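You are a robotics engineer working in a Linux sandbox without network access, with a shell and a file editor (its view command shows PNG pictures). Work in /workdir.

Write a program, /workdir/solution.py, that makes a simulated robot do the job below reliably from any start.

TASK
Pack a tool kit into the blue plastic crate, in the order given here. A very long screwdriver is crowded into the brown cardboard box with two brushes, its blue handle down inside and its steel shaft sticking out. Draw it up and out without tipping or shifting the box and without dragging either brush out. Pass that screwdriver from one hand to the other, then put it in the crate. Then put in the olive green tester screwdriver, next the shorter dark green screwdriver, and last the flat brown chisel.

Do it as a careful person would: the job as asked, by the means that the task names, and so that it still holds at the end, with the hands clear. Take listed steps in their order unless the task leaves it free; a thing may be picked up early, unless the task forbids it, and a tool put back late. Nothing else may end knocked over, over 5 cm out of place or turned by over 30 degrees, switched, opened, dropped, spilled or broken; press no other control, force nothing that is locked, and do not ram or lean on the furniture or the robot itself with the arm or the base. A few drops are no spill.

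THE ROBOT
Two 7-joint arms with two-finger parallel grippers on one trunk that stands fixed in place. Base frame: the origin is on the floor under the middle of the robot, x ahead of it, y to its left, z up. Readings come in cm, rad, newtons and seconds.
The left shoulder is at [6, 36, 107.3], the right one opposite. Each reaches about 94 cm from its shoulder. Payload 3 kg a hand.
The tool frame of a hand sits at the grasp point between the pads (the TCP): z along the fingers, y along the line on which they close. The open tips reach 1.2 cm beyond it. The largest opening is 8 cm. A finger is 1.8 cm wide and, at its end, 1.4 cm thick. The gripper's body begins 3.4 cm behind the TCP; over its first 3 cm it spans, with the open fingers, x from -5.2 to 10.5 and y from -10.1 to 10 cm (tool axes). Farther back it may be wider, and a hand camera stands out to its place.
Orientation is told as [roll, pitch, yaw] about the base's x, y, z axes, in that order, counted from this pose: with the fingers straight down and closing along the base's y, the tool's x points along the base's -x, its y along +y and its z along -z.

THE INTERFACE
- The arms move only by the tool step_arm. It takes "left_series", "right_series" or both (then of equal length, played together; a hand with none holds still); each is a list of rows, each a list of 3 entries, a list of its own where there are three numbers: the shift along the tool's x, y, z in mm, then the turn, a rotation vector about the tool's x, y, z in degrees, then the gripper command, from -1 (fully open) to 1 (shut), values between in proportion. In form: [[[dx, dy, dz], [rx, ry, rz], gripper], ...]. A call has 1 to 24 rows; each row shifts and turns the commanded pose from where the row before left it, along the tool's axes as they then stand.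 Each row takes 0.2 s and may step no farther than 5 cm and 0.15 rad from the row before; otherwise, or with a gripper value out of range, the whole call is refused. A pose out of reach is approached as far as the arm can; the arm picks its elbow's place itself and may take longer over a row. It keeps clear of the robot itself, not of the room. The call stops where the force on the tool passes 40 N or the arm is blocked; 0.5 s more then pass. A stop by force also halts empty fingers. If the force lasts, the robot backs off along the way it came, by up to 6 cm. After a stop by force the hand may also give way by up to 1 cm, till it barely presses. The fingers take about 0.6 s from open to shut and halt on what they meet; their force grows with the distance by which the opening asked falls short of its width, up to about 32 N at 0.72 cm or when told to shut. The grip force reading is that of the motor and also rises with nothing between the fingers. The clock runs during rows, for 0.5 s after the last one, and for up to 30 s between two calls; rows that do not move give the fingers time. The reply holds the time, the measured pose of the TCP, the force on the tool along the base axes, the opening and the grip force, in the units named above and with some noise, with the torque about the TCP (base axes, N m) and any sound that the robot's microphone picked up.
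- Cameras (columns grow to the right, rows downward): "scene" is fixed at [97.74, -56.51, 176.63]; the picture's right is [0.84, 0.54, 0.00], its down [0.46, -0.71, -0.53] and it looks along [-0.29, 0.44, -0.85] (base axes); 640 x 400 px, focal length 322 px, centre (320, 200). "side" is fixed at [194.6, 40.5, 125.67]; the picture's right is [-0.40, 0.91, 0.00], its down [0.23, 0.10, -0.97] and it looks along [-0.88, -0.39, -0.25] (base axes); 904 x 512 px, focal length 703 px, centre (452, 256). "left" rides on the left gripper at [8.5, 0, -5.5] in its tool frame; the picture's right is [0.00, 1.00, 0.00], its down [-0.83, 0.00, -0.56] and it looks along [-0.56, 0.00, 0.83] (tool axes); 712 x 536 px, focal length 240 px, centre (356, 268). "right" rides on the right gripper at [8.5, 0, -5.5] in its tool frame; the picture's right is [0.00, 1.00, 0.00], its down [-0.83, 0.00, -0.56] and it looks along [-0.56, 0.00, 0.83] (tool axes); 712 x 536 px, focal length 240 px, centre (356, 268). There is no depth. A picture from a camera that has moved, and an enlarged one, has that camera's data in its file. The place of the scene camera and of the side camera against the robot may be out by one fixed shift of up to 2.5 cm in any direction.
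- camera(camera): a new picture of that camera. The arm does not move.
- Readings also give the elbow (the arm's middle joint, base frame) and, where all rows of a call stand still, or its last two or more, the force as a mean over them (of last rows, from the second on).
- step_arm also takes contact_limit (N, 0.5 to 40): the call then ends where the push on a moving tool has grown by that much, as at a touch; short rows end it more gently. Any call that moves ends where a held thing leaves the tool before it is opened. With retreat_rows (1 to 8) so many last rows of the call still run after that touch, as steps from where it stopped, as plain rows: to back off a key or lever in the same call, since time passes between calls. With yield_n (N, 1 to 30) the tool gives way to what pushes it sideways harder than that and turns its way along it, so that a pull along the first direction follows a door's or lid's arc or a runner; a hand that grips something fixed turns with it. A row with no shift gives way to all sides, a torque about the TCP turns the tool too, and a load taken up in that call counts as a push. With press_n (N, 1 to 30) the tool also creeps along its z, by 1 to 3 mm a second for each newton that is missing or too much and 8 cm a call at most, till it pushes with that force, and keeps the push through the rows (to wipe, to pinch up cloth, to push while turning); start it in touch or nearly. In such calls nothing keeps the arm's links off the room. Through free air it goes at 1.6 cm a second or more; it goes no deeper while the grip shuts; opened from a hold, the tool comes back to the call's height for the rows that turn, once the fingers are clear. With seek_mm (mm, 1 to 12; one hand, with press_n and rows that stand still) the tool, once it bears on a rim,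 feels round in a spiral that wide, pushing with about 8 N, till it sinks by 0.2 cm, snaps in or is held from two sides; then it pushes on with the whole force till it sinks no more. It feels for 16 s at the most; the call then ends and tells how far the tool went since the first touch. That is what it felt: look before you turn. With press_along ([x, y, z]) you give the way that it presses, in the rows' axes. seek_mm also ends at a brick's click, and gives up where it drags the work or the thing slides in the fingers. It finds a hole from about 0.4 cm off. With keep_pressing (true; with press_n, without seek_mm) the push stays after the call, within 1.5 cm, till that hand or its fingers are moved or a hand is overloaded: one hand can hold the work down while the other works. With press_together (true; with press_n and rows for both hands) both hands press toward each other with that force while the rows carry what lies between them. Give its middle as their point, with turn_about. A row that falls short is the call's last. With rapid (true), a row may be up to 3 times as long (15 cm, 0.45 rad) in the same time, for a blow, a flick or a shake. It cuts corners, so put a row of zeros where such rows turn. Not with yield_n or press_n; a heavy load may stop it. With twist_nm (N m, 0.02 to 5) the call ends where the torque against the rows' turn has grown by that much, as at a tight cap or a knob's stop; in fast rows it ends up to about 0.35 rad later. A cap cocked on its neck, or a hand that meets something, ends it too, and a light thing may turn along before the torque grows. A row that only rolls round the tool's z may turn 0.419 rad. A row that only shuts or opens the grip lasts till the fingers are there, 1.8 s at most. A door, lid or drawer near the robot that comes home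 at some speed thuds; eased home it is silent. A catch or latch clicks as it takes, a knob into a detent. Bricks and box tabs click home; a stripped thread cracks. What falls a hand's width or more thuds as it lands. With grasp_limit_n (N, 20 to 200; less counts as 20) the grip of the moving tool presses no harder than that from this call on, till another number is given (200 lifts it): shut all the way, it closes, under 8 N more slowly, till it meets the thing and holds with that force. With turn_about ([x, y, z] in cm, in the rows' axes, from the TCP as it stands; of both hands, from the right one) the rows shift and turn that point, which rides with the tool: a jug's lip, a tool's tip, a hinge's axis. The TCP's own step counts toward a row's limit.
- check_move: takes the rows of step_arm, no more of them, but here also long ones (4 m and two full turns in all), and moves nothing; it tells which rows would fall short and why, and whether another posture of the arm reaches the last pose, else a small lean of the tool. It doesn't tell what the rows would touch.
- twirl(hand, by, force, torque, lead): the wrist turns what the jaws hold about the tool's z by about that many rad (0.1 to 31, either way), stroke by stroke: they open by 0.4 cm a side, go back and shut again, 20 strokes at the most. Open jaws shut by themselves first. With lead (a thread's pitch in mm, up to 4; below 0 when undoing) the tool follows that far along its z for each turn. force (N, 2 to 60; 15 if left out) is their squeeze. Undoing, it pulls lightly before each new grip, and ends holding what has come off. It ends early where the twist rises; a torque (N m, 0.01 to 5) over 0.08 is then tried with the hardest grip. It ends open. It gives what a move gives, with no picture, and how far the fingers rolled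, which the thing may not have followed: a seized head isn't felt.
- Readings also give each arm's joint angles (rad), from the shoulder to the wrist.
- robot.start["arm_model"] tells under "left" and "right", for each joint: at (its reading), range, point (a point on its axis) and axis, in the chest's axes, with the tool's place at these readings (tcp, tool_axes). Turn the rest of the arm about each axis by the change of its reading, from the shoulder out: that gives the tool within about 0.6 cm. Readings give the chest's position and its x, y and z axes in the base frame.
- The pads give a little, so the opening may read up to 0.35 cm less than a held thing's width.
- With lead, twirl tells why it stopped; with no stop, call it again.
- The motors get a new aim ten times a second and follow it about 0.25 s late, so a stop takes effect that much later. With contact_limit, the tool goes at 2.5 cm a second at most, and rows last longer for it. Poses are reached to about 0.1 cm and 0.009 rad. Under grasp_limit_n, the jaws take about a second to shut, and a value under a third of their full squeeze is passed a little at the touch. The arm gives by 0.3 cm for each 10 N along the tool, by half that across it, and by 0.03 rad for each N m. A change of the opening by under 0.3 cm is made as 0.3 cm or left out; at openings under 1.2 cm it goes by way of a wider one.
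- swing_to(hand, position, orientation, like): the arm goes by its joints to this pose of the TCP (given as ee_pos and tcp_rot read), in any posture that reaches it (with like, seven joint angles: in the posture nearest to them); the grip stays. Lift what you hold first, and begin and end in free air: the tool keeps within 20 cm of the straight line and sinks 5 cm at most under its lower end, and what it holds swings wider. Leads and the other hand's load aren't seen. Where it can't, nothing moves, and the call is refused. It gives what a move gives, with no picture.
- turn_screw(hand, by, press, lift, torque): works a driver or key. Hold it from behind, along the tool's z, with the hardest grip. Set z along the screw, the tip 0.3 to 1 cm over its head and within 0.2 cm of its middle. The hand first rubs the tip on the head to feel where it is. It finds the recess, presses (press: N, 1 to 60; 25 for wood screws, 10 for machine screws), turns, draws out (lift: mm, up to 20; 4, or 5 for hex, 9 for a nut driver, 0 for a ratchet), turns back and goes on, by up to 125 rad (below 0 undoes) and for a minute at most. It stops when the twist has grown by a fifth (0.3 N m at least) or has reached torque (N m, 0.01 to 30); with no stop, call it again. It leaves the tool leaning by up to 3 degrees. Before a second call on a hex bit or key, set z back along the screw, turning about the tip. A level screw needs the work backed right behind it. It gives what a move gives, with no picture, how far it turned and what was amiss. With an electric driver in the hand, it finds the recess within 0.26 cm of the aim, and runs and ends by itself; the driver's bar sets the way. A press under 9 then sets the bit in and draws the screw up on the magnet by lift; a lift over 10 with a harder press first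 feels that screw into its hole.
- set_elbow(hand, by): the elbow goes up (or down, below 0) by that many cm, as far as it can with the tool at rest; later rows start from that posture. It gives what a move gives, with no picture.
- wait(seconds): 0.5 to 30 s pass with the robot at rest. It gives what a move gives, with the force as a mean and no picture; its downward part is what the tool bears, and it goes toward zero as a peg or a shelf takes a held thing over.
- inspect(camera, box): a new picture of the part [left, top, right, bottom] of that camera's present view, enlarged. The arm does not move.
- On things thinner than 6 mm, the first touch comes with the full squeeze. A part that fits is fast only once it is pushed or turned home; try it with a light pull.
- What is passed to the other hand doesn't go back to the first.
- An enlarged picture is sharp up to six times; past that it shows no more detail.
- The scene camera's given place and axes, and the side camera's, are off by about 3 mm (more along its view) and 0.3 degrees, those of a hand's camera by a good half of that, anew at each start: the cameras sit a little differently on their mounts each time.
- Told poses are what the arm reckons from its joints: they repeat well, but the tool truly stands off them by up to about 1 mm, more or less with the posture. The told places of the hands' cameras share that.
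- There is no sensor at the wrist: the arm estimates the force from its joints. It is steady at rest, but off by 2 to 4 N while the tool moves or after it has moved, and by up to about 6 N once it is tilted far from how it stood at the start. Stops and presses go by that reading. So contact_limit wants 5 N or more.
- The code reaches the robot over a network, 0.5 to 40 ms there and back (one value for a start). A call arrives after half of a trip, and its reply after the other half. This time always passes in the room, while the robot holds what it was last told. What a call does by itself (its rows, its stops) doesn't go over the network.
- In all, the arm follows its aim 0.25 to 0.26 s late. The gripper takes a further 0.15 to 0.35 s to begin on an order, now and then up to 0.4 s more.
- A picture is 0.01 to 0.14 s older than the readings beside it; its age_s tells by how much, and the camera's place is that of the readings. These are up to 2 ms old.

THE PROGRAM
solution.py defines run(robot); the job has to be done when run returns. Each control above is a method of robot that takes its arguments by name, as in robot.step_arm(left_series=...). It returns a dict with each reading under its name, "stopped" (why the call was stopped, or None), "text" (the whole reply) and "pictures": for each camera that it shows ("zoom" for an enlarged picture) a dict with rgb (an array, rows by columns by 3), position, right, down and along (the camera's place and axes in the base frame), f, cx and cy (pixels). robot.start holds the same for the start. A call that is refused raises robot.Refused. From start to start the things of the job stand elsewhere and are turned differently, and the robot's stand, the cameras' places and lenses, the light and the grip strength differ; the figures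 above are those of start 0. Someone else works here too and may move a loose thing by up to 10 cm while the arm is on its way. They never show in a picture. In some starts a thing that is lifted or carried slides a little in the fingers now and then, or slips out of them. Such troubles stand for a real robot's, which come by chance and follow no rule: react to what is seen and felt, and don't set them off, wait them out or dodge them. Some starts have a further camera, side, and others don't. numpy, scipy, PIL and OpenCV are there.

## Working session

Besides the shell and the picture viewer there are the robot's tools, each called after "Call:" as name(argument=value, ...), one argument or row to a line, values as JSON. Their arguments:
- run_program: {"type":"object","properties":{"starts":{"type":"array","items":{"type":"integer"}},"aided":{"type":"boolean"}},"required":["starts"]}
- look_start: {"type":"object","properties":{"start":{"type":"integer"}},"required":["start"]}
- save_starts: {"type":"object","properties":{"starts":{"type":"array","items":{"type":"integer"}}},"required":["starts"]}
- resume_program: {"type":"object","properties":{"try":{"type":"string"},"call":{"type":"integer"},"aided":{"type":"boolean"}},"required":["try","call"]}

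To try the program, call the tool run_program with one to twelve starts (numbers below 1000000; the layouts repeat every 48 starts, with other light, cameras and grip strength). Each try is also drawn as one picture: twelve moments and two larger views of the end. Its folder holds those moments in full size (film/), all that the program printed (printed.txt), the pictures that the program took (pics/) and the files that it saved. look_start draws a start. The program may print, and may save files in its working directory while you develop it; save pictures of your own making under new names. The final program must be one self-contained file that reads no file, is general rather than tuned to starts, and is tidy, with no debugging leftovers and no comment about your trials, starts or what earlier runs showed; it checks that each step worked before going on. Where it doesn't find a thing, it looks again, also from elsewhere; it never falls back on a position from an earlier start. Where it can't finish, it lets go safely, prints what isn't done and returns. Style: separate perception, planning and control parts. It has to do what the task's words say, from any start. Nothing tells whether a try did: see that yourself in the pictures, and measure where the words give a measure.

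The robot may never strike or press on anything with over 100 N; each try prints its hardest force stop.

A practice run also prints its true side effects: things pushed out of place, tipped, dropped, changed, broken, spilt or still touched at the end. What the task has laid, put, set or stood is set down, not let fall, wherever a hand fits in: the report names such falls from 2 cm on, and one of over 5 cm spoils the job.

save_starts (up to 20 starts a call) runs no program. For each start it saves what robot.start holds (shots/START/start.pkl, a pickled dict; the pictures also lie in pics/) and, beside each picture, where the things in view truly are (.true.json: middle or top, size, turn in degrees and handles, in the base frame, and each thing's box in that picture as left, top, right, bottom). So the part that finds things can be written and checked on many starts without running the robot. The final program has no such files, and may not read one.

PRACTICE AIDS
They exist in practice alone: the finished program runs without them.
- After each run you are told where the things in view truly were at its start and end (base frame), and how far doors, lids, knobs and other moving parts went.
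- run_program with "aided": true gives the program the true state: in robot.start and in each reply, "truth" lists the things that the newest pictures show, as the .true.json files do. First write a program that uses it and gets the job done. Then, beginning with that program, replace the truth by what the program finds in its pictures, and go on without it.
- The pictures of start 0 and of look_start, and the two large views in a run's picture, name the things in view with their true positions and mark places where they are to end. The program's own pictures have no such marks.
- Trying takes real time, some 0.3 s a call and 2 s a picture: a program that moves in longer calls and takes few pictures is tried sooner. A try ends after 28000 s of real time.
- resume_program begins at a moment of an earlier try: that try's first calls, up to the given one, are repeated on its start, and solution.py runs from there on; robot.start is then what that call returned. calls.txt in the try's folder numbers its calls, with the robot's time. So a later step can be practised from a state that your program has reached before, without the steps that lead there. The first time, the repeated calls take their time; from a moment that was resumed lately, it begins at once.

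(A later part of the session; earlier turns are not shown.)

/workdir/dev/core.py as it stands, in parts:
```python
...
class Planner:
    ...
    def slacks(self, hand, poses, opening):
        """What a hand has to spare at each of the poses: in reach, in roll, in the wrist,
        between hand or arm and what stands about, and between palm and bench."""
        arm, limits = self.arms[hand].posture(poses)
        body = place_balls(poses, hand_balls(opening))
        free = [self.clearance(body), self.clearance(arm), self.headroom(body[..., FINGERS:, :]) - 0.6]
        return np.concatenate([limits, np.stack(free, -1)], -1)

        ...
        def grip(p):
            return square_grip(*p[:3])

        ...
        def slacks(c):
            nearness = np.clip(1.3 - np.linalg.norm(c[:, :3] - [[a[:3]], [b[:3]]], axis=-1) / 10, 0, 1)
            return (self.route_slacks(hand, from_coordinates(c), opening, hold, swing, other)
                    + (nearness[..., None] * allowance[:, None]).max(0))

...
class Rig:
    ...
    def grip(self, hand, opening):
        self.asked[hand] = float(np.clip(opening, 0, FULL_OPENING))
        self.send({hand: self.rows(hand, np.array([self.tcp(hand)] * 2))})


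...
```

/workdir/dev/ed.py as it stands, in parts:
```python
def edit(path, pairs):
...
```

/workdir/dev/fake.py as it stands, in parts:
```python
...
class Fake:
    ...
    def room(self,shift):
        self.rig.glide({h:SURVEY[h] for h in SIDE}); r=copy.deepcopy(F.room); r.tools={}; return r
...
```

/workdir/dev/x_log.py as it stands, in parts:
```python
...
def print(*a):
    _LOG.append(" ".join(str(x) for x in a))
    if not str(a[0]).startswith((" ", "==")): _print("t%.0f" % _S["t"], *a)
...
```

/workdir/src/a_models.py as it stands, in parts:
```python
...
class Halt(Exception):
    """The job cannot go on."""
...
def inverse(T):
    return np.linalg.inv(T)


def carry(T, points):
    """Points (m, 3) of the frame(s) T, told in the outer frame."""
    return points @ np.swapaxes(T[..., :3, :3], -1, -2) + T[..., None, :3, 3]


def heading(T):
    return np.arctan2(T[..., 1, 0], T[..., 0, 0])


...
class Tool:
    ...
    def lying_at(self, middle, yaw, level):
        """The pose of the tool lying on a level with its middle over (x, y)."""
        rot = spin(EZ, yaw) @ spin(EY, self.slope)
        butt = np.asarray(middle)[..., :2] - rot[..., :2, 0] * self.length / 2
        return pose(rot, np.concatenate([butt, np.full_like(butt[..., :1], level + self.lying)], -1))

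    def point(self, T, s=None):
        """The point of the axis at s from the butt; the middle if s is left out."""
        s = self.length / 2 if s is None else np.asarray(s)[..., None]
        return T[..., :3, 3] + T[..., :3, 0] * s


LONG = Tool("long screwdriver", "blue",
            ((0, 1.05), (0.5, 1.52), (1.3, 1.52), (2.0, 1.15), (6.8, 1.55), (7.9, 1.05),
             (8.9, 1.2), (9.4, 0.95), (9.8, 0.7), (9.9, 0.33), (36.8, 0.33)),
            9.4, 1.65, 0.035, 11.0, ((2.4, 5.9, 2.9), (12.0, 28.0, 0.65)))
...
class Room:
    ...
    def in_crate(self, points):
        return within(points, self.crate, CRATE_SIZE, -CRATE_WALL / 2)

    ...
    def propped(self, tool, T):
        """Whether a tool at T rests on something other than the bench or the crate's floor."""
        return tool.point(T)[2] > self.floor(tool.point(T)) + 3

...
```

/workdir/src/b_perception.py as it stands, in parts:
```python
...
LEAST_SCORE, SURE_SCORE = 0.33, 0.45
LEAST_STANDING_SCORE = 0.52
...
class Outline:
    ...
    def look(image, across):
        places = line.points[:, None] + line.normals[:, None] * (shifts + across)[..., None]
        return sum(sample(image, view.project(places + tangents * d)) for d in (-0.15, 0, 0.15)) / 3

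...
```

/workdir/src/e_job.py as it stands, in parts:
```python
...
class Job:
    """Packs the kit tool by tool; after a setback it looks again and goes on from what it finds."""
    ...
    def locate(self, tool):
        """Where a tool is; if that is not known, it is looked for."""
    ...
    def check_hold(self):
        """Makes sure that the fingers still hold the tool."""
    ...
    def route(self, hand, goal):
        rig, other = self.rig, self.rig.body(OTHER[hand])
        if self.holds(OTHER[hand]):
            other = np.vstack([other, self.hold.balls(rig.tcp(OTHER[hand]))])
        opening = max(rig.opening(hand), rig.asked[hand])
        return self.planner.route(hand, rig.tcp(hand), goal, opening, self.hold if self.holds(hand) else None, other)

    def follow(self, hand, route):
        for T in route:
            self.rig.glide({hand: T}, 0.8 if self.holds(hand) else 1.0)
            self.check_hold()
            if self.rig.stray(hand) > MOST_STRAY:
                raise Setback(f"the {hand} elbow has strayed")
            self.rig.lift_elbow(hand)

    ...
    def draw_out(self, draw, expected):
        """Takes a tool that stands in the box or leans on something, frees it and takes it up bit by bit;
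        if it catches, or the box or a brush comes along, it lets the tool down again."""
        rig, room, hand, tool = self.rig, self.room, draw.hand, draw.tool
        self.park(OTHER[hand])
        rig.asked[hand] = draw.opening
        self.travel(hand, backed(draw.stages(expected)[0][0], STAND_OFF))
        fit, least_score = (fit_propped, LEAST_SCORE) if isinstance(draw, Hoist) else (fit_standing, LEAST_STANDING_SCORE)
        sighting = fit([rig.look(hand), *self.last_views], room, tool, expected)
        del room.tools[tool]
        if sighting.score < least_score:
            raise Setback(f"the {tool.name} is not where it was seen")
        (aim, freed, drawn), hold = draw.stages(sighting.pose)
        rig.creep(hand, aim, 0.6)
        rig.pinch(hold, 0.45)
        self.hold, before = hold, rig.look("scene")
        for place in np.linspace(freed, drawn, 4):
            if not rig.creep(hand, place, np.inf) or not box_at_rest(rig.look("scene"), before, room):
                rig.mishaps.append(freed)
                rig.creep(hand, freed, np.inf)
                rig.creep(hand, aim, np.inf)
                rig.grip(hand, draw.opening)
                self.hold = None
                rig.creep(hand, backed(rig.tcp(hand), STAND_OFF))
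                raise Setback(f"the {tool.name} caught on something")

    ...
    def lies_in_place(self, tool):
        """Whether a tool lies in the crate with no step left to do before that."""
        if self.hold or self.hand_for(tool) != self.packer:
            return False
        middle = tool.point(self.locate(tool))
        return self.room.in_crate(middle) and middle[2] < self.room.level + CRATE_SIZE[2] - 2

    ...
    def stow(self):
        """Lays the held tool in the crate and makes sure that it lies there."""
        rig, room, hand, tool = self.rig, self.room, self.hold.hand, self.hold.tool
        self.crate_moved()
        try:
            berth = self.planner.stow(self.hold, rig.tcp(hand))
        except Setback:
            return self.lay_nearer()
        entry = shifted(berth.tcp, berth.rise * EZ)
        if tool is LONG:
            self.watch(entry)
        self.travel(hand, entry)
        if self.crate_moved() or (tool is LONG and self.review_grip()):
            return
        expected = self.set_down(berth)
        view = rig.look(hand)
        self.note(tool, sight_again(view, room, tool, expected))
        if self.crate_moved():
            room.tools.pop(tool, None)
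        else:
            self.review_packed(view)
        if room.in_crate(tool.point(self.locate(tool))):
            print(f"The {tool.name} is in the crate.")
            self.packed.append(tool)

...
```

```bash
cd /workdir; sed -n 505,794p src/b_perception.py
```

```text
    return outline


@dataclass
class Sighting:
    pose: np.ndarray
    score: float      # how well the part in view fits, in outline and in colour
    edges: float      # how well its outline alone fits
    shown: float      # the share of the outline that is in view
    shaft: float = 0  # how plainly its shaft is seen


def skin_match(view, mask, tool, T):
    """How well the colour inside a tool's outline fits. A flat tool's may fade along it, but not be mottled."""
    along, across = combinations(np.linspace(0.1, 0.9, 12) * tool.handle, (-0.5, 0, 0.5))
    across = across * np.minimum(tool.radius(along), tool.radius(2.0))
    pixels = view.project(tool.point(T, along) + np.outer(across, T[:3, 1]) + T[:3, 2] * tool.lying * tool.flat)
    seen = sample(mask, pixels) > 0.99
    if seen.sum() < 6:
        return 1.0
    colours, along = sample(view.log, pixels)[seen], along[seen]
    share = colour_match(colours, tool.colour).mean()
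    if not tool.flat:
        return ramp(share, 0.3, 0.7)
    mottling = colours.mean(1) - np.polyval(np.polyfit(along, colours.mean(1), 1), along)
    return ramp(share, 0.5, 0.9) * (1 - ramp(mottling.std(), 0.1, 0.18) / 2)


def even_ground(view, tool, T):
    """How alike the ground is on the two sides of a tool's shaft; it differs beside a mere border."""
    shaft = tool.point(T, np.linspace(tool.handle + 0.8, tool.length - 0.6, 12))
    across = 0.7 * unit(np.cross(T[:3, 0], shaft - view.eye))
    left, right = sample(view.log, view.project(np.array([shaft - across, shaft + across])))
    return ramp(contrast(left - right), 1.1, 0.4).mean()


def fit_tool(view, mask, tool, T, freedoms, reaches, pivot):
    outline = tool_outline(tool)
    T = fit_outline([view], [mask], outline, tool.colour, T, pivot, freedoms, reaches)
    match, shown = outline_match([view], [mask], outline, tool.colour, T, 0.2)
    if not match:
        return Sighting(T, 0.0, 0.0, 0.0)
    tint = skin_match(view, mask, tool, T)
    edges = np.mean(list(match.values()))
    shaft = tint * match[3] * even_ground(view, tool, T) if 3 in match else 0.0
    return Sighting(T, tint * (edges + min(match.values())) / 2, edges, shown, shaft)


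def as_seen(tool, in_crate):
    """The tool with the colour that tells it from the ground that it lies on."""
    in_blue = {"blue": "deep blue", "brown": "dull"} if in_crate else {}
    return replace(tool, colour=in_blue.get(tool.colour, tool.colour))


def may_be_on_edge(room, tool, place, span=0.0):
    """Whether a flat tool has left a hand near enough to a place to have fallen on its edge there."""
    return tool.flat and tool in room.let_go and np.linalg.norm((room.let_go[tool] - place)[:2]) < 20 + span


def fit_lying(view, mask, room, tool, T):
    """The best fit near T of a lying tool; on its edge it counts only if it is in full view."""
    freedoms = level_freedoms(T, 0.0 if end_on(view.eye, tool, T) else 1.6, 1.0, 2.5 / tool.length)
    pivot, looks = tool.point(T, tool.handle / 2), as_seen(tool, room.in_crate(tool.point(T)))
    sightings = [fit_tool(view, mask, looks, T, freedoms, (1.6, 0.8, 0.4), pivot)]
    for shape in looks.on_edge() if may_be_on_edge(room, tool, pivot) else ():
        rise = (shape.lying - tool.lying) * EZ
        fit = fit_tool(view, mask, shape, shifted(T, rise), freedoms, (1.6, 0.8, 0.4), pivot)
        sightings.append(replace(fit, pose=shifted(fit.pose, -rise), score=fit.score * ramp(fit.shown, 0.5, 0.9)))
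    return max(sightings, key=lambda s: (s.score, s.edges))


# ---- finding the tools ------------------------------------------------------

def handle_guesses(tool, view, mask, chart, z):
    """Middles and headings of the tool, from patches of its handle's colour."""
    patch = chart.warp(view, colour_match(view.log, tool.colour) * mask, z) > 0.5
    patch = cv2.morphologyEx(patch.astype(np.uint8), cv2.MORPH_CLOSE, np.ones((3, 3)))
    patch = cv2.morphologyEx(patch, cv2.MORPH_OPEN, np.ones((3, 3)))
    count, labels, stats, _ = cv2.connectedComponentsWithStats(patch)
    share = stats[:, cv2.CC_STAT_AREA] * chart.cell ** 2 / (tool.handle * 2 * tool.radius(tool.handle / 2))
    fitting = [k for k in range(1, count) if 0.25 < share[k] < 2.5]
    for k in sorted(fitting, key=lambda k: abs(np.log(share[k])))[:3]:
        points = chart.place(np.argwhere(labels == k)[:, ::-1])
        axis = np.linalg.eigh(np.cov(points.T))[1][:, 1]
        for way in (axis, -axis):
            yield points.mean(0) + way * (tool.length - tool.handle) / 2, np.arctan2(way[1], way[0])


def framed_bars(layers, length, half):
    """For each cell, how much it looks like the middle of a calm bar along the rows with edges all round."""
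    steps = []
    for axis, window in ((0, (5, 1)), (1, (1, 5))):
        smooth = cv2.blur(layers, window)
        before, after = np.roll(smooth, 1, axis), np.roll(smooth, -1, axis)
        step = np.sqrt(cv2.transform((after - before) ** 2, np.float32([[1, 1, 1, 0]])))
        steps.append(step / (step + 0.12) * (np.minimum(before[..., 3], after[..., 3]) > 0.99))
    lines, ends = cv2.blur(steps[0], (length, 1)), cv2.blur(steps[1], (1, 2 * half))
    ridge, ends = cv2.dilate(lines, np.ones((3, 1))), cv2.dilate(ends, np.ones((1, 3)))
    score = np.minimum(np.roll(ridge, half, 0), np.roll(ridge, -half, 0))
    score += 0.4 * np.minimum(np.roll(ends, length // 2, 1), np.roll(ends, -(length // 2), 1))
    return score - 0.5 * (ridge + np.roll(lines, 2 * half, 0) + np.roll(lines, -2 * half, 0))


def plain_bars(layers, length, half):
    """For each cell, how far both halves of a thin bar along the rows differ from what lies beside and beyond them."""
    means, contrasts = cv2.blur(layers, (length // 4, half)), []
    for way in (-1, 1):
        inner = np.roll(means, way * (length // 4), 1)
        for outer in (np.roll(inner, 2 * half, 0), np.roll(inner, -2 * half, 0), np.roll(inner, way * length // 2, 1)):
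            step = cv2.transform((inner - outer) ** 2, np.float32([[1, 1, 1, 0]]))
            contrasts.append(step * (np.minimum(inner[..., 3], outer[..., 3]) > 0.99))
    return np.min(contrasts, 0)


def bar_guesses(tool, view, mask, chart, z, measures):
    """Middles and headings of a flat tool, from the bars of its size that stand out by each of the measures."""
    layers = np.dstack([chart.warp(view, view.log, z), chart.warp(view, mask, z)])
    length, half = int(tool.length / chart.cell), round(tool.radius(0) / chart.cell)
    side = int(np.hypot(*chart.size))
    found = {measure: [] for measure in measures}
    for degrees in range(0, 180, 3):
        turn = cv2.getRotationMatrix2D((chart.size[0] / 2, chart.size[1] / 2), degrees, 1)
        turn[:, 2] += (side - np.array(chart.size)) / 2
        turned = cv2.warpAffine(layers, turn, (side, side))
        for measure, peaks in found.items():
            _, top, _, cell = cv2.minMaxLoc(measure(turned, length, half))
            peaks.append((top, chart.place(cv2.invertAffineTransform(turn) @ (*cell, 1)), np.radians(degrees)))
    for peaks in found.values():
        chosen = []
        for _, middle, yaw in sorted(peaks, key=lambda peak: -peak[0]):
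            if len(chosen) < 5 and all(np.linalg.norm(middle - other) > 2.5 for other in chosen):
                chosen.append(middle)
                yield middle, yaw


def search_chart(view, mask, room, centre, span):
    """A chart of the part of the bench within span of the centre that a view shows, or None."""
    coarse = Chart(np.asarray(centre[:2]) - span, np.asarray(centre[:2]) + span, 1.0)
    points = coarse.points(room.level)
    points = points[(coarse.warp(view, mask, room.level) > 0.99) & (room.inland(points) > -4)]
    return Chart(points.min(0)[:2] - 1, points.max(0)[:2] + 1, 0.15) if len(points) > 20 else None


def could_lie(room, tool, T):
    """Whether a tool at T would lie neither through the crate's wall nor where another tool does."""
    inside = room.in_crate(tool.point(T, np.linspace(0, tool.length, 20)))
    spine = tool.point(T, np.linspace(0, tool.handle, 7))
    return inside.all() == inside.any() and np.median(room.tool_distance(spine, tool)) > 0.2


def sight_tool(views, room, tool, centre, span):
    """Sightings of a tool that lies on the bench or in the crate, the best first."""
    sightings = []
    for view in views:
        mask = view.open_to_bench(room)
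        chart = search_chart(view, mask, room, centre, span)
        if chart is None:
            continue
        z = room.floor(centre) + tool.lying
        if tool.flat:
            measures = [framed_bars, plain_bars] if may_be_on_edge(room, tool, centre, span) else [framed_bars]
            guesses = bar_guesses(tool, view, mask, chart, z + tool.lying, measures)
        else:
            looks = dict.fromkeys([tool, as_seen(tool, True)])
            guesses = itertools.chain(*(handle_guesses(look, view, mask, chart, z) for look in looks))
        for middle, yaw in guesses:
            T = tool.lying_at(middle, yaw, room.floor(np.r_[middle, 0]))
            if room.inland(middle) > -2 and not end_on(view.eye, tool, T):
                sightings.append(fit_lying(view, mask, room, tool, T))
    sightings = [s for s in sightings if s.shown > 0.4 + 0.15 * tool.flat and could_lie(room, tool, s.pose)]
    return sorted(sightings, key=lambda s: -s.score * min(s.shown + 0.3, 1) - s.shaft)


def sight_again(view, room, tool, T):
    """Sightings of a tool that is expected at T; the one there comes first if it is sure."""
    there = fit_lying(view, view.open_to_bench(room), room, tool, T)
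    if there.edges > SURE_EDGES and there.shown > 0.6 and not tool.flat:
        return [replace(there, score=there.edges)]
    if there.score > SURE_SCORE and there.shown > 0.15:
        return [there]
    others = sight_tool([view], room, tool, tool.point(T), 17)
    return sorted(others + [there] * bool(there.shown > 0.15), key=lambda s: -s.score - s.shaft)


def fit_stretch(views, masks, tool, T, low, high, freedoms):
    """Fits a stretch of a tool that is free to shift (along, across) and to turn by the given sizes;
    tells its pose, how well each part of the stretch fits, and the share of it that the first view shows."""
    def outline(at, eye):
        line = tool_outline(tool)(at, eye)
        inside = np.abs(local_axes(line.points, at)[0] - (low + high) / 2) < (high - low) / 2 + 0.5
        return Outline(*(column[inside] for column in astuple(line)))

    along, across, turn = freedoms
    freedoms = [np.kron(size, T[:3, axis]) for axis in (1, 2) for size in ((across, 0), (0, turn))]
    T = fit_outline(views, masks, outline, tool.colour, T, tool.point(T, (low + high) / 2),
                    freedoms + [np.kron((along, 0), T[:3, 0])], (1.6, 0.8, 0.4))
    return T, *outline_match(views, masks, outline, tool.colour, T, 0.2)


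def fit_standing(views, room, tool, T):
    """Fits a tool that stands on its butt in the box to the end of its shaft."""
    masks = [view.clear for view in views]
    T, match, shown = fit_stretch(views, masks, tool, T, tool.length - BARE_SHAFT, tool.length, (0, 1.2, 0.1))
    score = sum(match.values())
    return Sighting(shifted(T, T[:3, 0] * (room.level + tool.radius(0) - T[2, 3]) / T[2, 0]), score, score, shown)


def sight_standing(views, room, tool):
    """Sightings of a tool that sticks out of the box, from the lines out of it that run through clutter."""
    if room.box is None:
        return []
    rng, half = np.random.default_rng(0), BOX_SIZE[:2] / 2 - BOX_WALL
    butts, rims = (carry(room.box, np.c_[rng.uniform(-half, half, (100000, 2)), np.full(100000, z)])
                   for z in (tool.radius(0), BOX_SIZE[2]))
    axes = unit(rims - butts)
    shafts = butts + axes * np.linspace(tool.length - BARE_SHAFT, tool.length - 1, 9)[:, None, None]
    misses = np.minimum(room.clutter_distance(shafts), 2).mean(0)
    guesses = [pointing(butts[k], axes[k]) for k in np.argsort(misses)[:8] if misses[k] < 1.0]
    return sorted((fit_standing(views, room, tool, T) for T in guesses), key=lambda s: -s.score)


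def fit_propped(views, room, tool, T):
    """Fits a tool that leans on something, its handle first; it takes views from well apart round it."""
    handle = tool.point(T, tool.handle / 2)
    looks, masks = as_seen(tool, room.in_crate(handle)), [view.past_walls(room.crate, handle) for view in views]
    for reach in (1.6 * tool.handle, tool.length):
        T, match, shown = fit_stretch(views, masks, looks, T, 0, reach, (1.2, 1.2, 2.5 / reach))
    spine = tool.point(T, np.linspace(0, tool.length, 20))
    sides = [unit(np.cross(T[:3, 0], handle - view.eye)) for view, mask in zip(views, masks)
             if sample(mask, view.project(spine)).mean() > 0.4]
    parallax = max((np.linalg.norm(a - b) for a in sides for b in sides), default=0.0)
    edges = np.mean(list(match.values())) if match else 0.0
    score = ramp(parallax, 0.15, 0.25) * (edges + min(match.get(part, 0.0) for part in (0, 1, 3))) / 2
    return Sighting(T, score, edges, shown)


def propped_guesses(views, room, tool, centre):
    """Poses, at any height and slope, from the newest view's patches of the handle's colour that the others share."""
    view, z, s = views[-1], room.level + 8, np.linspace(-0.3, 1.3, 9) * tool.handle
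    chart = search_chart(view, view.clear, room, centre, 30)
    tints = [cv2.GaussianBlur(colour_match(v.log, tool.colour) * v.clear, (0, 0), 2) for v in views]
    heights, slopes = combinations(np.arange(-7, 12, 0.7), np.tan(np.arange(-1.1, 1.2, 0.08)))
    for middle, yaw in handle_guesses(tool, view, view.clear, chart, z) if chart else ():
        way = spin(EZ, yaw)[:, 0]
        handle = np.r_[middle, z] - way * (tool.length - tool.handle) / 2
        ray = (view.eye - handle) / (view.eye[2] - z)
        axes = unit(way + np.outer(slopes, ray))
        butts = handle + np.outer(heights, ray) - axes * tool.handle / 2
        spines = butts[:, None] + axes[:, None] * s[:, None]
        tinted = sum(sample(tint, v.project(spines)) for tint, v in zip(tints, views))
        for k in np.argsort(tinted @ np.where((s > 0) & (s < tool.handle), -1, 0.5))[:4]:
            yield pointing(butts[k], axes[k])


def sight_propped(views, room, tool, centre):
    """Sightings of a tool with a coloured handle that has fallen onto something, the best first."""
    guesses = propped_guesses(views, room, as_seen(tool, True), centre)
    sightings = (fit_propped(views, room, tool, T) for T in guesses)
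    return sorted((s for s in sightings if s.score > SURE_SCORE and room.propped(tool, s.pose)), key=lambda s: -s.score)


def box_at_rest(view, earlier, room):
    """Whether two views of a fixed camera show the box's rim, and what sticks out of it, the same."""
    if room.box is None:
        return True
    rim = carry(room.box, np.vstack(rectangle_sides(*BOX_SIZE[:2], 0)) @ np.eye(2, 3) + BOX_SIZE * EZ)
    pixels = view.project(np.vstack([rim, room.box_contents()]))
    pixels = pixels[sample(view.clear * earlier.clear, pixels) > 0.99]
    return len(pixels) < 50 or np.corrcoef([sample(v.log, pixels).ravel() for v in (view, earlier)])[0, 1] > 0.7


def sight_held(view, hold, tcp):
    """A sighting, in a view from the side, of a held tool that may have slid or swung between the fingers."""
    tool, expected, closing = hold.tool, tcp @ hold.grip, tcp[:3, 1]
    step = 1.6 / hold.lever
    slides, swings = combinations(np.arange(-5, 6) * 2.0, np.arange(-int(0.9 / step), int(0.9 / step) + 1) * step)
    oddness = np.hypot(slides / 2.5, swings / 0.25)
    best, best_merit = None, -np.inf
    for k in np.argsort(oddness):
        if best and best_merit > SURE_SCORE and oddness[k] > 0.6:
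            break
        T = pose(spin(closing, swings[k]), tcp[:3, 3]) @ shifted(expected, expected[:3, 0] * slides[k] - tcp[:3, 3])
        freedoms = [np.r_[T[:3, 0] * 1.5, 0, 0, 0], np.r_[np.cross(T[:3, 0], closing) * 0.8, 0, 0, 0],
                    np.r_[0, 0, 0, closing * step]]
        sighting = fit_tool(view, view.clear, tool, T, freedoms, (1.5, 0.7, 0.4), tcp[:3, 3])
        merit = sighting.score * min(sighting.shown / 0.3, 1) - 0.02 * oddness[k]
        if merit > best_merit:
            best, best_merit = sighting, merit
    return best
```

```bash
cd /workdir; grep -n "class Room" -A 150 src/a_models.py
```

```text
389:class Room:
390-    """What is known of the bench and of the things on it."""
391-    CELL = 0.6
392-
393-    def __init__(self, level, outline, crate, box, clutter):
394-        self.level, self.outline, self.crate, self.box = level, outline, crate, box
395-        self.tools = {}     # the poses of the tools that lie about
396-        self.let_go = {}    # where each tool last left a hand
397-        self.origin = np.array([*outline.min(0) - 5, level])
398-        self.set_clutter(clutter)
399-
400-    def set_clutter(self, points):
401-        """Enters the points that fill all other things, and works out the distances to them."""
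402-        shape = np.ceil(np.array([*np.ptp(self.outline, axis=0) + 10, 50]) / self.CELL).astype(int)
403-        free = np.ones(shape, bool)
404-        cells = np.round((points - self.origin) / self.CELL).astype(int)
405-        free[tuple(cells[((cells > 0) & (cells < shape - 1)).all(1)].T)] = False
406-        self.clutter, self.field = points, np.full(shape, 99, np.float32)
407-        if not free.all():
408-            self.field[:] = ndimage.distance_transform_edt(free, self.CELL)
409-
410-    def clear_round(self, tool):
411-        """Strikes from the clutter what may be a propped tool's own points."""
412-        self.set_clutter(self.clutter[tool.distance(self.tools[tool], self.clutter) > 2.5])
413-
414-    def clutter_distance(self, points):
415-        cells = (local_axes(points, pose(pos=self.origin)) / self.CELL + 0.5).astype(int)
416-        return self.field.take(np.ravel_multi_index(cells, self.field.shape, mode="clip"))
417-
418-    def distance(self, points):
419-        """Distance to the crate's walls, the box and the clutter."""
420-        out = np.minimum(self.clutter_distance(points), block_distance(points, self.crate, CRATE_SIZE, CRATE_WALL))
421-        if self.box is not None:
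422-            out = np.minimum(out, block_distance(points, self.box, BOX_SIZE))
423-        return out
424-
425-    def leeway(self, points, inside):
426-        """Distance to what hems in a thing that lies in the crate, or outside it; all beyond the wall is solid."""
427-        if inside:
428-            return -block_distance(points, self.crate, CRATE_SIZE - 2 * CRATE_WALL * (EX + EY))
429-        return np.minimum(self.distance(points), block_distance(points, self.crate, CRATE_SIZE))
430-
431-    def over_box(self, points, margin=0.0):
432-        return self.box is not None and within(points, self.box, BOX_SIZE, margin)
433-
434-    def in_box(self, point):
435-        return self.over_box(point) and point[2] < self.level + BOX_SIZE[2] / 2
436-
437-    def box_contents(self):
438-        """Points of the things that stick out of the box."""
439-        return self.clutter[self.over_box(self.clutter, 8) & (self.clutter[:, 2] > self.level + BOX_SIZE[2])]
440-
441-    def relevel(self, by):
442-        """Raises the bench with all that is on it."""
443-        self.level += by
444-        self.origin[2] += by
445-        for T in (self.crate, self.box, *self.tools.values()):
446-            if T is not None:
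447-                T[2, 3] += by
448-
449-    def move_crate(self, T):
450-        """Puts the crate at a new pose, with the tools that are in it."""
451-        for tool, lying in self.tools.items():
452-            if self.in_crate(tool.point(lying)):
453-                self.tools[tool] = T @ inverse(self.crate) @ lying
454-        self.crate = T
455-
456-    def tool_distance(self, points, but):
457-        """Distance to the tools that lie about, all but one."""
458-        out = np.full(points.shape[:-1], 99.0)
459-        for tool, T in self.tools.items():
460-            if tool is not but:
461-                out = np.minimum(out, tool.distance(T, points))
462-        return out
463-
464-    def in_crate(self, points):
465-        return within(points, self.crate, CRATE_SIZE, -CRATE_WALL / 2)
466-
467-    def floor(self, points):
468-        """Height of the surface under the points."""
469-        return self.level + CRATE_FLOOR * self.in_crate(points)
470-
471-    def propped(self, tool, T):
472-        """Whether a tool at T rests on something other than the bench or the crate's floor."""
473-        return tool.point(T)[2] > self.floor(tool.point(T)) + 3
474-
475-    def inland(self, points):
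476-        """How far the points lie inside the bench's edge."""
477-        edges = unit(np.roll(self.outline, -1, 0) - self.outline)
478-        normals = np.c_[-edges[:, 1], edges[:, 0]]
479-        return (points[..., :2] @ normals.T - (self.outline * normals).sum(1)).min(-1)
```

```bash
cd /workdir; cat > /tmp/e.py <<'EOF'
from ed import edit
edit('e_job.py', [("""        fit, least_score = (fit_propped, LEAST_SCORE) if isinstance(draw, Hoist) else (fit_standing, LEAST_STANDING_SCORE)
        sighting = fit([rig.look(hand), *self.last_views], room, tool, expected)
        del room.tools[tool]
        if sighting.score < least_score:
""", """        fit, needed = (fit_propped, LEAST_SCORE) if isinstance(draw, Hoist) else (fit_standing, LEAST_STANDING_SCORE)
        sighting = fit([rig.look(hand), *self.last_views], room, tool, expected)
        del room.tools[tool]
        if sighting.score < needed:
"""),
("""        if room.in_crate(tool.point(self.locate(tool))):
            print(f"The {tool.name} is in the crate.")
""", """        if self.lies_in_place(tool):
            print(f"The {tool.name} is in the crate.")
""")])
EOF
cat dev/ed.py; dev/py /tmp/e.py; python3 dev/build.py x_log.py; (dev/py dev/fake.py 5 41 &  dev/py dev/fake.py -t 0 45; wait) 2>&1 | tail -30
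```

```text
def edit(path, pairs):
    path='/workdir/src/'+path
    s=open(path).read()
    for p in pairs:
        if len(p)==2:
            assert s.count(p[0])==1,(path,p[0],s.count(p[0])); s=s.replace(p[0],p[1])
        else:
            assert s.count(p[0])==1,(path,p[0],s.count(p[0]))
            a=s.index(p[0]); b=s.index(p[1],a) if p[1] else len(s); s=s[:a]+p[2]+s[b:]
    open(path,'w').write(s)
2637 lines
  5 ok   falls 1.3 1.1 1.5 1.5 hand 0.7 arm 0.9 load 1.2 other 2.6 reach 1.3 shoves 0 grasps 7 t288 cpu51
  0 ok   falls 0.6 0.3 0.7 1.2 hand 1.1 arm 1.4 load 1.8 other 2.5 reach 0.5 shoves 0 grasps 8 t348 cpu59 
      Setback: the tester screwdriver no longer lies by the fingers. 
      Setback: the short screwdriver no longer lies by the fingers.
 41 ok   falls 0.4 0.3 0.2 0.4 hand 1.7 arm 1.5 load 2.3 other 2.7 reach 2.2 shoves 0 grasps 5 t235 cpu19
 45 ok   falls 0.5 0.1 0.1 0.4 hand 0.7 arm 2.4 load 1.5 other 4.6 reach 1.2 shoves 0 grasps 7 t272 cpu28 
      Setback: the chisel no longer lies by the fingers.
```

```bash
cd /workdir; cat > /tmp/e.py <<'EOF'
from ed import edit
edit('e_job.py', [
("""        if self.lies_in_place(tool):
            print(f"The {tool.name} is in the crate.")
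""", """        T = self.locate(tool)
        if room.in_crate(tool.point(T)) and not room.propped(tool, T):
            print(f"The {tool.name} is in the crate.")
""")])
EOF
dev/py /tmp/e.py; cat dev/x_only.py; cat > dev/x_lean.py <<'EOF'
# dev only: the program itself lets the long screwdriver go over the crate's rim, to practise the recovery
_rng = np.random.default_rng(); _left = [2]; _stow = Job.stow
def _stow2(self):
    rig, room, P, hold = self.rig, self.room, self.planner, self.hold
    if not _left[0]: return _stow(self)
    hand = hold.hand
    for _ in range(4000):
        mid = carry(room.crate, np.array([[_rng.uniform(-20, 20), _rng.uniform(-15, 15), 0]]))[0]
        T = LONG.lying_at(mid, _rng.uniform(-np.pi, np.pi), room.level + 17 + _rng.uniform(3, 7))
        ins = room.in_crate(LONG.point(T, np.linspace(0, LONG.length, 37)))
        if not 0.5 < ins.mean() < 0.92 or not room.in_crate(LONG.point(T, LONG.balance)): continue
        tcp = T @ inverse(hold.grip)
        if P.slacks(hand, tcp[None], 4.5).min() < 0.6: continue
        try: route = self.route(hand, tcp)
        except Setback: continue
        break
    else:
        print("dev: no place"); _left[0] = 0; return
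    self.follow(hand, route); _left[0] -= 1
    print("FORCED", LONG.point(T).round(0), round(np.degrees(heading(T))), "inside %.2f" % ins.mean(), "handle in", ins[0], "tip in", ins[-1])
    rig.grip(hand, hold.width + 2.5); rig.grip(hand, 0); self.check_hold()
Job.stow = _stow2
_pack = Job.pack
def _pack2(self, tool):
    _pack(self, tool)
    raise Halt("dev: only the long one")
Job.pack = _pack2
EOF
python3 dev/build.py x_log.py x_lean.py; cat dev/build.py; dev/py dev/fake.py 5 2>&1 | tail
```

```text
_pack = Job.pack
def _only(self, tool):
    if tool is TESTER:
        self.room.relevel(75.0 - self.room.level); _pack(self, tool)
    else:
        self.packed.append(tool)
Job.pack = _only
MOST_STEPS = 14
2638 lines
import glob,sys
parts=sorted(glob.glob('/workdir/src/*.py'))
src=''.join(open(p).read() for p in parts)
open('/workdir/dev/core.py','w').write(src)
extra=''.join('\n\n'+open('/workdir/dev/'+a).read() for a in sys.argv[1:])
open('/workdir/solution.py','w').write(src+extra)
print(len(src.splitlines()),'lines')
  5 ok   falls 1.3 1.1 1.5 1.5 hand 0.7 arm 0.9 load 1.2 other 2.6 reach 1.3 shoves 0 grasps 7 t288 cpu47
```

Call:
run_program(
  starts=[5064,5009,5011,5014,5019,5025],
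  aided=true,
)

```text
start 5064: the program ran to its end; ended at 328 s after 140 calls; force stops 0; side effects: none; picture: runs/054_start5064/film.png
truly, at the start (base frame, cm): screwdriver middle [76.7, -20.6, 76.1], turned -90.0 degrees; resale crate top [76.2, 33.1, 76.2], turned 1.0 degrees; tester screwdriver middle [51.7, 7.6, 75.7], turned -99.0 degrees; screwdriver middle [56.4, -4.0, 75.8], turned 142.0 degrees; cold chisel middle [57.9, -34.4, 75.5], turned -92.0 degrees; box middle [93.9, -16.1, 82.5], turned 106.0 degrees; plastic crate middle [76.2, 33.1, 83.5], turned 1.0 degrees
truly, at the end (base frame, cm): screwdriver middle [75.6, 32.2, 77.2], turned -146.0 degrees; resale crate top [76.2, 33.1, 76.2], turned 1.0 degrees; tester screwdriver middle [51.7, 7.6, 75.7], turned -99.0 degrees; screwdriver middle [56.4, -4.0, 75.8], turned 142.0 degrees; cold chisel middle [57.9, -34.4, 75.5], turned -92.0 degrees; box middle [93.9, -16.1, 82.5], turned 106.0 degrees
t117 Setback: a move was stopped: stopped in row 11 (right hand): the held thing left the tool; the commanded pose is now the measured one.
t193 FORCED [67. 32. 98.] 52 inside 0.92 handle in False tip in True
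t196 Setback: the long screwdriver slipped out of the left hand.
t248 FORCED [ 64.  34. 100.] -104 inside 0.76 handle in False tip in False
t250 Setback: the long screwdriver slipped out of the left hand.
t319 The long screwdriver is in the crate.
t319 Stopped: dev: only the long one.
t319 Not packed: tester screwdriver, short screwdriver, chisel.

start 5009: the program ran to its end; ended at 319 s after 152 calls; force stops 0; side effects: none; picture: runs/054_start5009/film.png
truly, at the start (base frame, cm): screwdriver middle [76.7, -25.6, 76.1], turned -90.0 degrees; resale crate top [89.6, 25.4, 76.2], turned -176.0 degrees; tester screwdriver middle [55.2, -12.9, 75.7], turned 1.0 degrees; screwdriver middle [69.0, -6.5, 75.8], turned -26.0 degrees; cold chisel middle [59.6, -5.4, 75.5], turned -107.0 degrees; box middle [99.6, -8.2, 82.5], turned -166.0 degrees
truly, at the end (base frame, cm): screwdriver middle [88.2, 27.7, 93.0], turned -93.0 degrees; resale crate top [89.6, 25.4, 76.2], turned -176.0 degrees; tester screwdriver middle [55.2, -12.9, 75.7], turned 1.0 degrees; screwdriver middle [69.0, -6.5, 75.8], turned -26.0 degrees; cold chisel middle [59.6, -5.4, 75.5], turned -107.0 degrees; box middle [99.6, -8.2, 82.5], turned -166.0 degrees
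t106 FORCED [ 85.  28. 100.] -87 inside 0.76 handle in False tip in False
t108 Setback: the long screwdriver slipped out of the left hand.
t279 Stopped: the long screwdriver was not found.
t279 Not packed: long screwdriver, tester screwdriver, short screwdriver, chisel.

start 5011: the program ran to its end; ended at 274 s after 124 calls; force stops 0; side effects: resale crate was pushed out of place; picture: runs/054_start5011/film.png
truly, at the start (base frame, cm): screwdriver middle [71.7, -20.6, 76.1], turned -90.0 degrees; resale crate top [66.4, 28.3, 76.2], turned 161.0 degrees; tester screwdriver middle [47.1, -1.6, 75.7], turned -77.0 degrees; screwdriver middle [64.8, 0.2, 75.8], turned 60.0 degrees; cold chisel middle [47.8, -16.5, 75.5], turned 111.0 degrees; box middle [97.4, -6.7, 82.5], turned 117.0 degrees; plastic crate middle [66.4, 28.3, 83.5], turned 161.0 degrees
truly, at the end (base frame, cm): screwdriver middle [63.2, 22.2, 77.2], turned -2.0 degrees; resale crate top [63.6, 23.0, 76.2], turned 149.0 degrees; tester screwdriver middle [47.1, -1.6, 75.7], turned -77.0 degrees; screwdriver middle [64.3, -0.1, 75.7], turned 61.0 degrees; cold chisel middle [47.8, -16.5, 75.5], turned 111.0 degrees; box middle [97.4, -6.7, 82.5], turned 117.0 degrees
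t124 FORCED [72. 23. 98.] -169 inside 0.86 handle in False tip in True
t126 Setback: the long screwdriver slipped out of the left hand.
t158 FORCED [ 57.  18. 100.] -163 inside 0.59 handle in True tip in False
t161 Setback: the long screwdriver slipped out of the left hand.
t223 The crate has been moved.
t260 The long screwdriver is in the crate.
t260 Stopped: dev: only the long one.
t260 Not packed: tester screwdriver, short screwdriver, chisel.

start 5014: the program ran to its end; ended at 481 s after 218 calls; force stops 0; side effects: none; picture: runs/054_start5014/film.png
truly, at the start (base frame, cm): screwdriver middle [68.0, -26.8, 76.0], turned -83.0 degrees; resale crate top [78.7, 29.3, 76.2], turned 104.0 degrees; tester screwdriver middle [54.1, -1.5, 75.7], turned -53.0 degrees; screwdriver middle [66.2, -6.3, 75.8], turned -174.0 degrees; cold chisel middle [73.4, 0.9, 75.5], turned -150.0 degrees; box middle [85.1, -23.2, 82.5], turned 49.0 degrees; hand brush middle [80.5, -27.6, 89.2], turned 48.0 degrees; wire brush middle [78.9, -23.9, 86.0], turned 51.0 degrees
truly, at the end (base frame, cm): screwdriver middle [81.8, 14.9, 93.0], turned 172.0 degrees; resale crate top [78.7, 29.3, 76.2], turned 104.0 degrees; tester screwdriver middle [54.1, -1.5, 75.7], turned -53.0 degrees; screwdriver middle [66.2, -6.3, 75.8], turned -174.0 degrees; cold chisel middle [73.4, 0.9, 75.5], turned -150.0 degrees; box middle [85.1, -23.2, 82.5], turned 49.0 degrees
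t67 Setback: the right hand lost what it held.
t206 FORCED [ 78.  19. 100.] -163 inside 0.76 handle in False tip in False
t208 Setback: the long screwdriver slipped out of the left hand.
t266 FORCED [83. 15. 98.] 172 inside 0.70 handle in False tip in False
t268 Setback: the long screwdriver slipped out of the left hand.
t450 Stopped: the long screwdriver was not found.
t450 Not packed: long screwdriver, tester screwdriver, short screwdriver, chisel.

start 5019: the program ran to its end; ended at 258 s after 96 calls; force stops 0; side effects: none; picture: runs/054_start5019/film.png
truly, at the start (base frame, cm): screwdriver middle [81.7, -30.6, 76.1], turned -90.0 degrees; resale crate top [98.3, 26.5, 76.2], turned -176.0 degrees; tester screwdriver middle [55.0, -13.9, 75.7], turned -74.0 degrees; screwdriver middle [65.7, -8.3, 75.8], turned 93.0 degrees; cold chisel middle [58.5, -34.7, 75.5], turned -168.0 degrees; box middle [103.2, -8.2, 82.5], turned 101.0 degrees
truly, at the end (base frame, cm): screwdriver middle [85.4, 29.9, 86.5], turned 112.0 degrees; resale crate top [98.4, 26.5, 76.2], turned -176.0 degrees; tester screwdriver middle [55.0, -13.9, 75.7], turned -74.0 degrees; screwdriver middle [65.7, -8.3, 75.8], turned 93.0 degrees; cold chisel middle [58.5, -34.7, 75.5], turned -168.0 degrees; box middle [103.2, -8.2, 82.5], turned 101.0 degrees
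t109 FORCED [87. 34. 98.] -11 inside 0.73 handle in False tip in True
t111 Setback: the long screwdriver slipped out of the left hand.
t167 FORCED [83. 29. 98.] 99 inside 0.76 handle in False tip in False
t170 Setback: the long screwdriver slipped out of the left hand.
t205 Setback: there is no clear way to take the long screwdriver from where it leans.
t229 The long screwdriver is left as it lies in the crate; no hand fits in to set it down again.
t229 Stopped: dev: only the long one.
t229 Not packed: tester screwdriver, short screwdriver, chisel.

start 5025: the program ran to its end; ended at 407 s after 126 calls; force stops 0; side effects: none; picture: runs/054_start5025/film.png
truly, at the start (base frame, cm): screwdriver middle [81.7, -30.6, 76.1], turned -90.0 degrees; resale crate top [95.6, 24.2, 76.2], turned -9.0 degrees; tester screwdriver middle [72.1, -6.5, 75.7], turned -36.0 degrees; screwdriver middle [56.7, -12.5, 75.8], turned 133.0 degrees; cold chisel middle [57.9, -26.0, 75.5], turned 148.0 degrees; box middle [106.8, -20.3, 82.5], turned -71.0 degrees
truly, at the end (base frame, cm): screwdriver middle [94.1, 25.5, 77.2], turned 33.0 degrees; resale crate top [95.7, 24.2, 76.2], turned -8.0 degrees; tester screwdriver middle [72.1, -6.5, 75.7], turned -36.0 degrees; screwdriver middle [56.7, -12.5, 75.8], turned 133.0 degrees; cold chisel middle [57.9, -26.0, 75.5], turned 148.0 degrees; box middle [106.8, -20.3, 82.5], turned -71.0 degrees
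t149 FORCED [93. 15. 98.] 8 inside 0.92 handle in False tip in True
t152 Setback: the long screwdriver slipped out of the left hand.
t228 FORCED [88. 28. 98.] 18 inside 0.84 handle in False tip in True
t231 Setback: the long screwdriver slipped out of the left hand.
t368 Setback: pushing does not free the long screwdriver.
t385 The long screwdriver is left as it lies in the crate; no hand fits in to set it down again.
t385 Stopped: dev: only the long one.
t385 Not packed: tester screwdriver, short screwdriver, chisel.
```

```bash
cd /workdir; for s in 5011; do echo "=== $s"; grep -v "^    #" runs/054_start$s/log.txt | awk '/FORCED/{f=1} f' | cut -c1-230 | head -70; done; grep "^    #" runs/054_start5011/log.txt | awk '$2>="t158" || 1' | sed -n '75,112p' | cut -c1-220
```

```text
=== 5011
FORCED [72. 23. 98.] -169 inside 0.86 handle in False tip in True
Setback: the long screwdriver slipped out of the left hand.
== recover
== fetch long screwdriver
  plan look [ 77.7   23.9  107.21  -2.85   0.48] cost 1.3 0.1s
  plan look [ 69.38  -2.53 118.55   1.18  -0.08] cost 5.3 0.1s
  route left 1 0.1s
  sight long screwdriver [64.06 30.25 77.26] -165 s0.60 e0.66 v0.92 true ([64.0, 30.2, 77.2], -165.0, 68) 0.1s
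  plan take the long screwdriver [15.85 -0.09  0.05 -0.   -2.05 -1.31  0.57 -0.07 -0.11 -2.83] cost 1.3 1.0s
  route right 1 0.1s
  route left 1 0.1s
  again long screwdriver [64.28 30.41 77.26] -165 s0.74 e0.74 v0.74 expected [64.06 30.25 77.26] true ([64.0, 30.2, 77.2], -165.0, 68) 0.1s
  last long screwdriver [64.36 30.37 77.22] -165 s0.69 e0.77 v0.46 expected [64.28 30.41 77.22] true ([64.0, 30.2, 77.2], -165.0, 68)
  route left 1 0.1s
FORCED [ 57.  18. 100.] -163 inside 0.59 handle in True tip in False
Setback: the long screwdriver slipped out of the left hand.
== recover
== fetch long screwdriver
  plan look [ 65.24  20.18 105.56  -2.15   0.45] cost 1.0 0.1s
  plan look [ 73.17  -1.98 117.86  -1.44   0.6 ] cost 6.1 0.1s
  route left 1 0.1s
  sight long screwdriver  true ([55.5, 24.3, 86.6], 171.0, 109) 0.1s
  plan look [ 69.21  33.35 112.99  -1.97   0.17] cost 2.4 0.2s
  plan look [ 64.15 -11.73 112.26   1.5   -0.27] cost 6.9 0.2s
  route left 1 0.1s
  sight long screwdriver  true ([55.5, 24.3, 86.6], 171.0, 109) 0.1s
  propped long screwdriver 2 [55.12 24.31 85.14] 172 s0.60 e0.64 v1.00 | [54.87 24.02 84.76] 173 s0.54 e0.61 v0.99 true ([55.5, 24.3, 86.6], 171.0, 109) 0.8s
  plan take the long screwdriver [22.5   0.32 -0.05  0.5   2.56  0.5  -4.2  -1.74 -2.6   0.09 -0.04 -3.14] cost 10.8 1.5s
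  plan take the long screwdriver [16.39  0.08  0.14  0.59  1.51 -1.48 65.52 -9.27 -0.48 -0.07 -0.05  0.  ] cost 8.3 2.4s
== draw_out
  route left 1 0.1s
  refit [55.77 24.42 86.42] 171 s0.65 e0.67 v0.95 expected [55.12 24.31 85.14] true ([55.5, 24.3, 86.6], 171.0, 109)
  box at rest True
  box at rest True
  box at rest True
  box at rest True
== stow
  crate moved False 0.0s match 0.76 [('box', [97.4, -6.7, 82.5]), ('plastic crate', [66.4, 28.3, 83.5])]
  plan lay the long screwdriver in the crate [ 3.6   1.66  0.55  0.06 -0.04 -1.22] cost 1.0 0.4s
  plan look [ 63.19 -22.43 120.41   1.49  -0.66] cost 1.0 0.2s
  route right 1 0.1s
  route left 1 0.1s
  crate moved False 0.0s match 0.78 [('box', [97.4, -6.7, 82.5]), ('plastic crate', [66.4, 28.3, 83.5])]
  held long screwdriver expected [ 66.5   28.73 100.  ] seen [66.26 28.63 99.39] -168 s0.47 e0.60 v0.95 turn 13.9 true ([66.0, 28.5, 99.1], -168.0, 72) 0.1s
== stow
  crate moved False 0.0s match 0.78 [('box', [97.4, -6.7, 82.5]), ('plastic crate', [66.4, 28.3, 83.5])]
  plan lay the long screwdriver in the crate [-3.47 -0.91 -2.63  0.06 -0.05 -3.05] cost 1.7 0.5s
  plan look [ 67.95 -16.32 113.27   1.61  -0.76] cost 0.3 0.3s
  route right 1 0.1s
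  route left 3 0.2s
The crate has been moved.
  crate moved True 5.4s match 0.18 [('box', [97.4, -6.7, 82.5]), ('plastic crate', [63.6, 23.0, 83.5])]
== stow
  crate moved False 0.0s match 0.72 [('box', [97.4, -6.7, 82.5]), ('plastic crate', [63.6, 23.0, 83.5])]
  plan lay the long screwdriver in the crate [-3.25 -1.95 -2.57  0.14 -0.06 -2.75] cost 0.8 0.4s
  plan look [ 69.   -19.61 108.53   1.7   -0.86] cost 0.2 0.3s
  route right 1 0.1s
  route left 1 0.1s
  crate moved False 0.0s match 0.72 [('box', [97.4, -6.7, 82.5]), ('plastic crate', [63.6, 23.0, 83.5])]
  held long screwdriver expected [ 63.45  22.74 100.39] seen [63.79 22.88 99.45] -0 s0.52 e0.65 v0.88 turn 14.6 true ([63.7, 22.9, 99.1], 0.0, 76) 0.1s
== stow
  crate moved False 0.0s match 0.72 [('box', [97.4, -6.7, 82.5]), ('plastic crate', [63.6, 23.0, 83.5])]
  plan lay the long screwdriver in the crate [-3.22 -0.89 -2.62  0.2  -0.09 -2.05] cost 1.2 0.4s
  plan look [ 69.72 -20.79 102.91   1.72  -0.94] cost 0.2 0.3s
  route left 1 0.1s
  crate moved False 0.0s match 0.72 [('box', [97.4, -6.7, 82.5]), ('plastic crate', [63.6, 23.0, 83.5])]
  held long screwdriver expected [ 63.15  22.1  100.97] seen [ 63.04  22.11 100.95] -1 s0.68 e0.77 v0.86 turn 0.1 true ([63.0, 22.1, 100.6], -1.0, 79) 0.1s
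  sight long screwdriver [61.48 24.39 77.22] 7 s0.29 e0.39 v0.68 true ([63.2, 22.2, 77.2], -2.0, 68) 0.1s
  again long screwdriver [62.86 22.32 77.22] -2 s0.38 e0.48 v0.72 | [61.48 24.39 77.22] 7 s0.29 e0.39 v0.68 expected [63.09 22.06 77.22] true ([63.2, 22.2, 77.2], -2.0, 68) 0.1s
  crate moved False 0.0s match 0.72 [('box', [97.4, -6.7, 82.5]), ('plastic crate', [63.6, 23.0, 83.5])]
    #70 t156 l 24r c [66.65, 30.94, 96.81] [ 0.    0.05 -2.88] w 0.61 F [-1.2, -1.3, -0.1]  
    #71 t158 l 7r [59.97, 19.26, 99.77] [-0.    0.05 -2.86] w 0.61 F [-2.2, -0.8, -0.9]  
    #72 t160 l 1r [59.97, 19.27, 99.77] [-0.    0.05 -2.85] w 3.11 F [-2.3, -0.6, -0.2]  
    #73 t161 l 1r [59.96, 19.27, 99.77] [-0.    0.05 -2.85] w 0.0 F [-2.3, -0.6, -0.1]  
    #74 t164 l 13r [65.2, 20.15, 105.59] [ 0.    0.45 -2.15] w 0.0 F [-0.8, -0.5, 0.9]  
    #75 t166 l 1r [65.22, 20.14, 105.59] [ 0.    0.45 -2.15] w 8.0 F [-0.5, -1.7, 1.5]  
    #76 inspect {'camera': 'left', 'box': [74, 35, 614, 442]}
    #77 t168 l 7r [69.23, 33.38, 112.96] [ 0.    0.17 -1.97] w 8.0 F [-0.9, -0.9, -1.3]  
    #78 t169 l 1r [69.22, 33.36, 112.99] [ 0.    0.17 -1.97] w 8.0 F [-0.8, -1.4, -0.7]  
    #79 inspect {'camera': 'left', 'box': [143, 82, 538, 380]}
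    #80 t180 l 16r [62.95, 31.56, 104.08] [-0.29 -0.02 -1.  ] w 4.5 F [-1.6, 1.3, 0.7]  
    #81 t184 l 16r [56.7, 29.81, 95.17] [-0.56  0.49 -0.18] w 4.5 F [-1.2, 0.5, -0.8]  
    #82 camera {'camera': 'left'}
    #83 t188 l 19r c [52.32, 25.01, 88.44] [-0.57  0.57 -0.18] w 4.5 F [-0.3, 0.8, 0.1]  
    #84 t190 l 1r [52.33, 25.01, 88.46] [-0.57  0.56 -0.18] w 0.65 F [-0.9, -0.3, 1.0]  
    #85 t191 l 1r [52.33, 25.01, 88.46] [-0.57  0.56 -0.18] w 0.65 F [-0.8, -0.5, 0.7]  
    #86 camera {'camera': 'scene'}
    #87 t193 l 6r c [54.88, 25.51, 89.9] [-0.57  0.58 -0.19] w 0.64 F [0.0, 0.7, -1.8]  
    #88 camera {'camera': 'scene'}
    #89 t195 l 11r c [54.77, 25.46, 94.98] [-0.57  0.57 -0.19] w 0.64 F [-1.9, 0.2, -2.2]  
    #90 camera {'camera': 'scene'}
    #91 t198 l 10r c [54.86, 25.44, 99.89] [-0.57  0.57 -0.19] w 0.64 F [-2.9, 0.2, -2.0]  
    #92 camera {'camera': 'scene'}
    #93 t200 l 10r c [54.83, 25.51, 104.76] [-0.56  0.57 -0.18] w 0.64 F [-1.3, 0.9, -2.2]  
    #94 camera {'camera': 'scene'}
    #95 camera {'camera': 'scene'}
    #96 t205 r 18r [63.19, -22.4, 120.39] [ 0.   -0.66  1.49] w 4.13 F [0.7, -0.9, -3.7]  
    #97 t209 l 14r [62.5, 27.83, 100.04] [-0.07  0.06  0.22] w 0.64 F [-2.7, -1.3, -0.4]  
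    #98 camera {'camera': 'scene'}
    #99 inspect {'camera': 'right', 'box': [239, 171, 478, 351]}
    #100 camera {'camera': 'scene'}
    #101 t211 r 5r [67.9, -16.33, 113.16] [ 0.01 -0.75  1.61] w 4.13 F [0.0, 0.0, -2.0]  
    #102 t213 l 3r [62.47, 27.87, 103.01] [-0.07  0.06  0.22] w 0.64 F [-0.3, -0.9, -0.8]  
    #103 t218 l 24r [66.28, 28.08, 101.54] [-0.11  0.   -1.35] w 0.66 F [0.9, 1.8, 1.5]  
    #104 t223 l 24r [69.97, 27.77, 99.89] [-0.06 -0.18 -2.96] w 0.64 F [-0.7, 0.2, -1.1]  
    #105 camera {'camera': 'scene'}
    #106 camera {'camera': 'scene'}
    #107 t231 r 4r [68.99, -19.53, 108.61] [-0.01 -0.86  1.71] w 4.13 F [0.7, 1.0, -2.3]  
```

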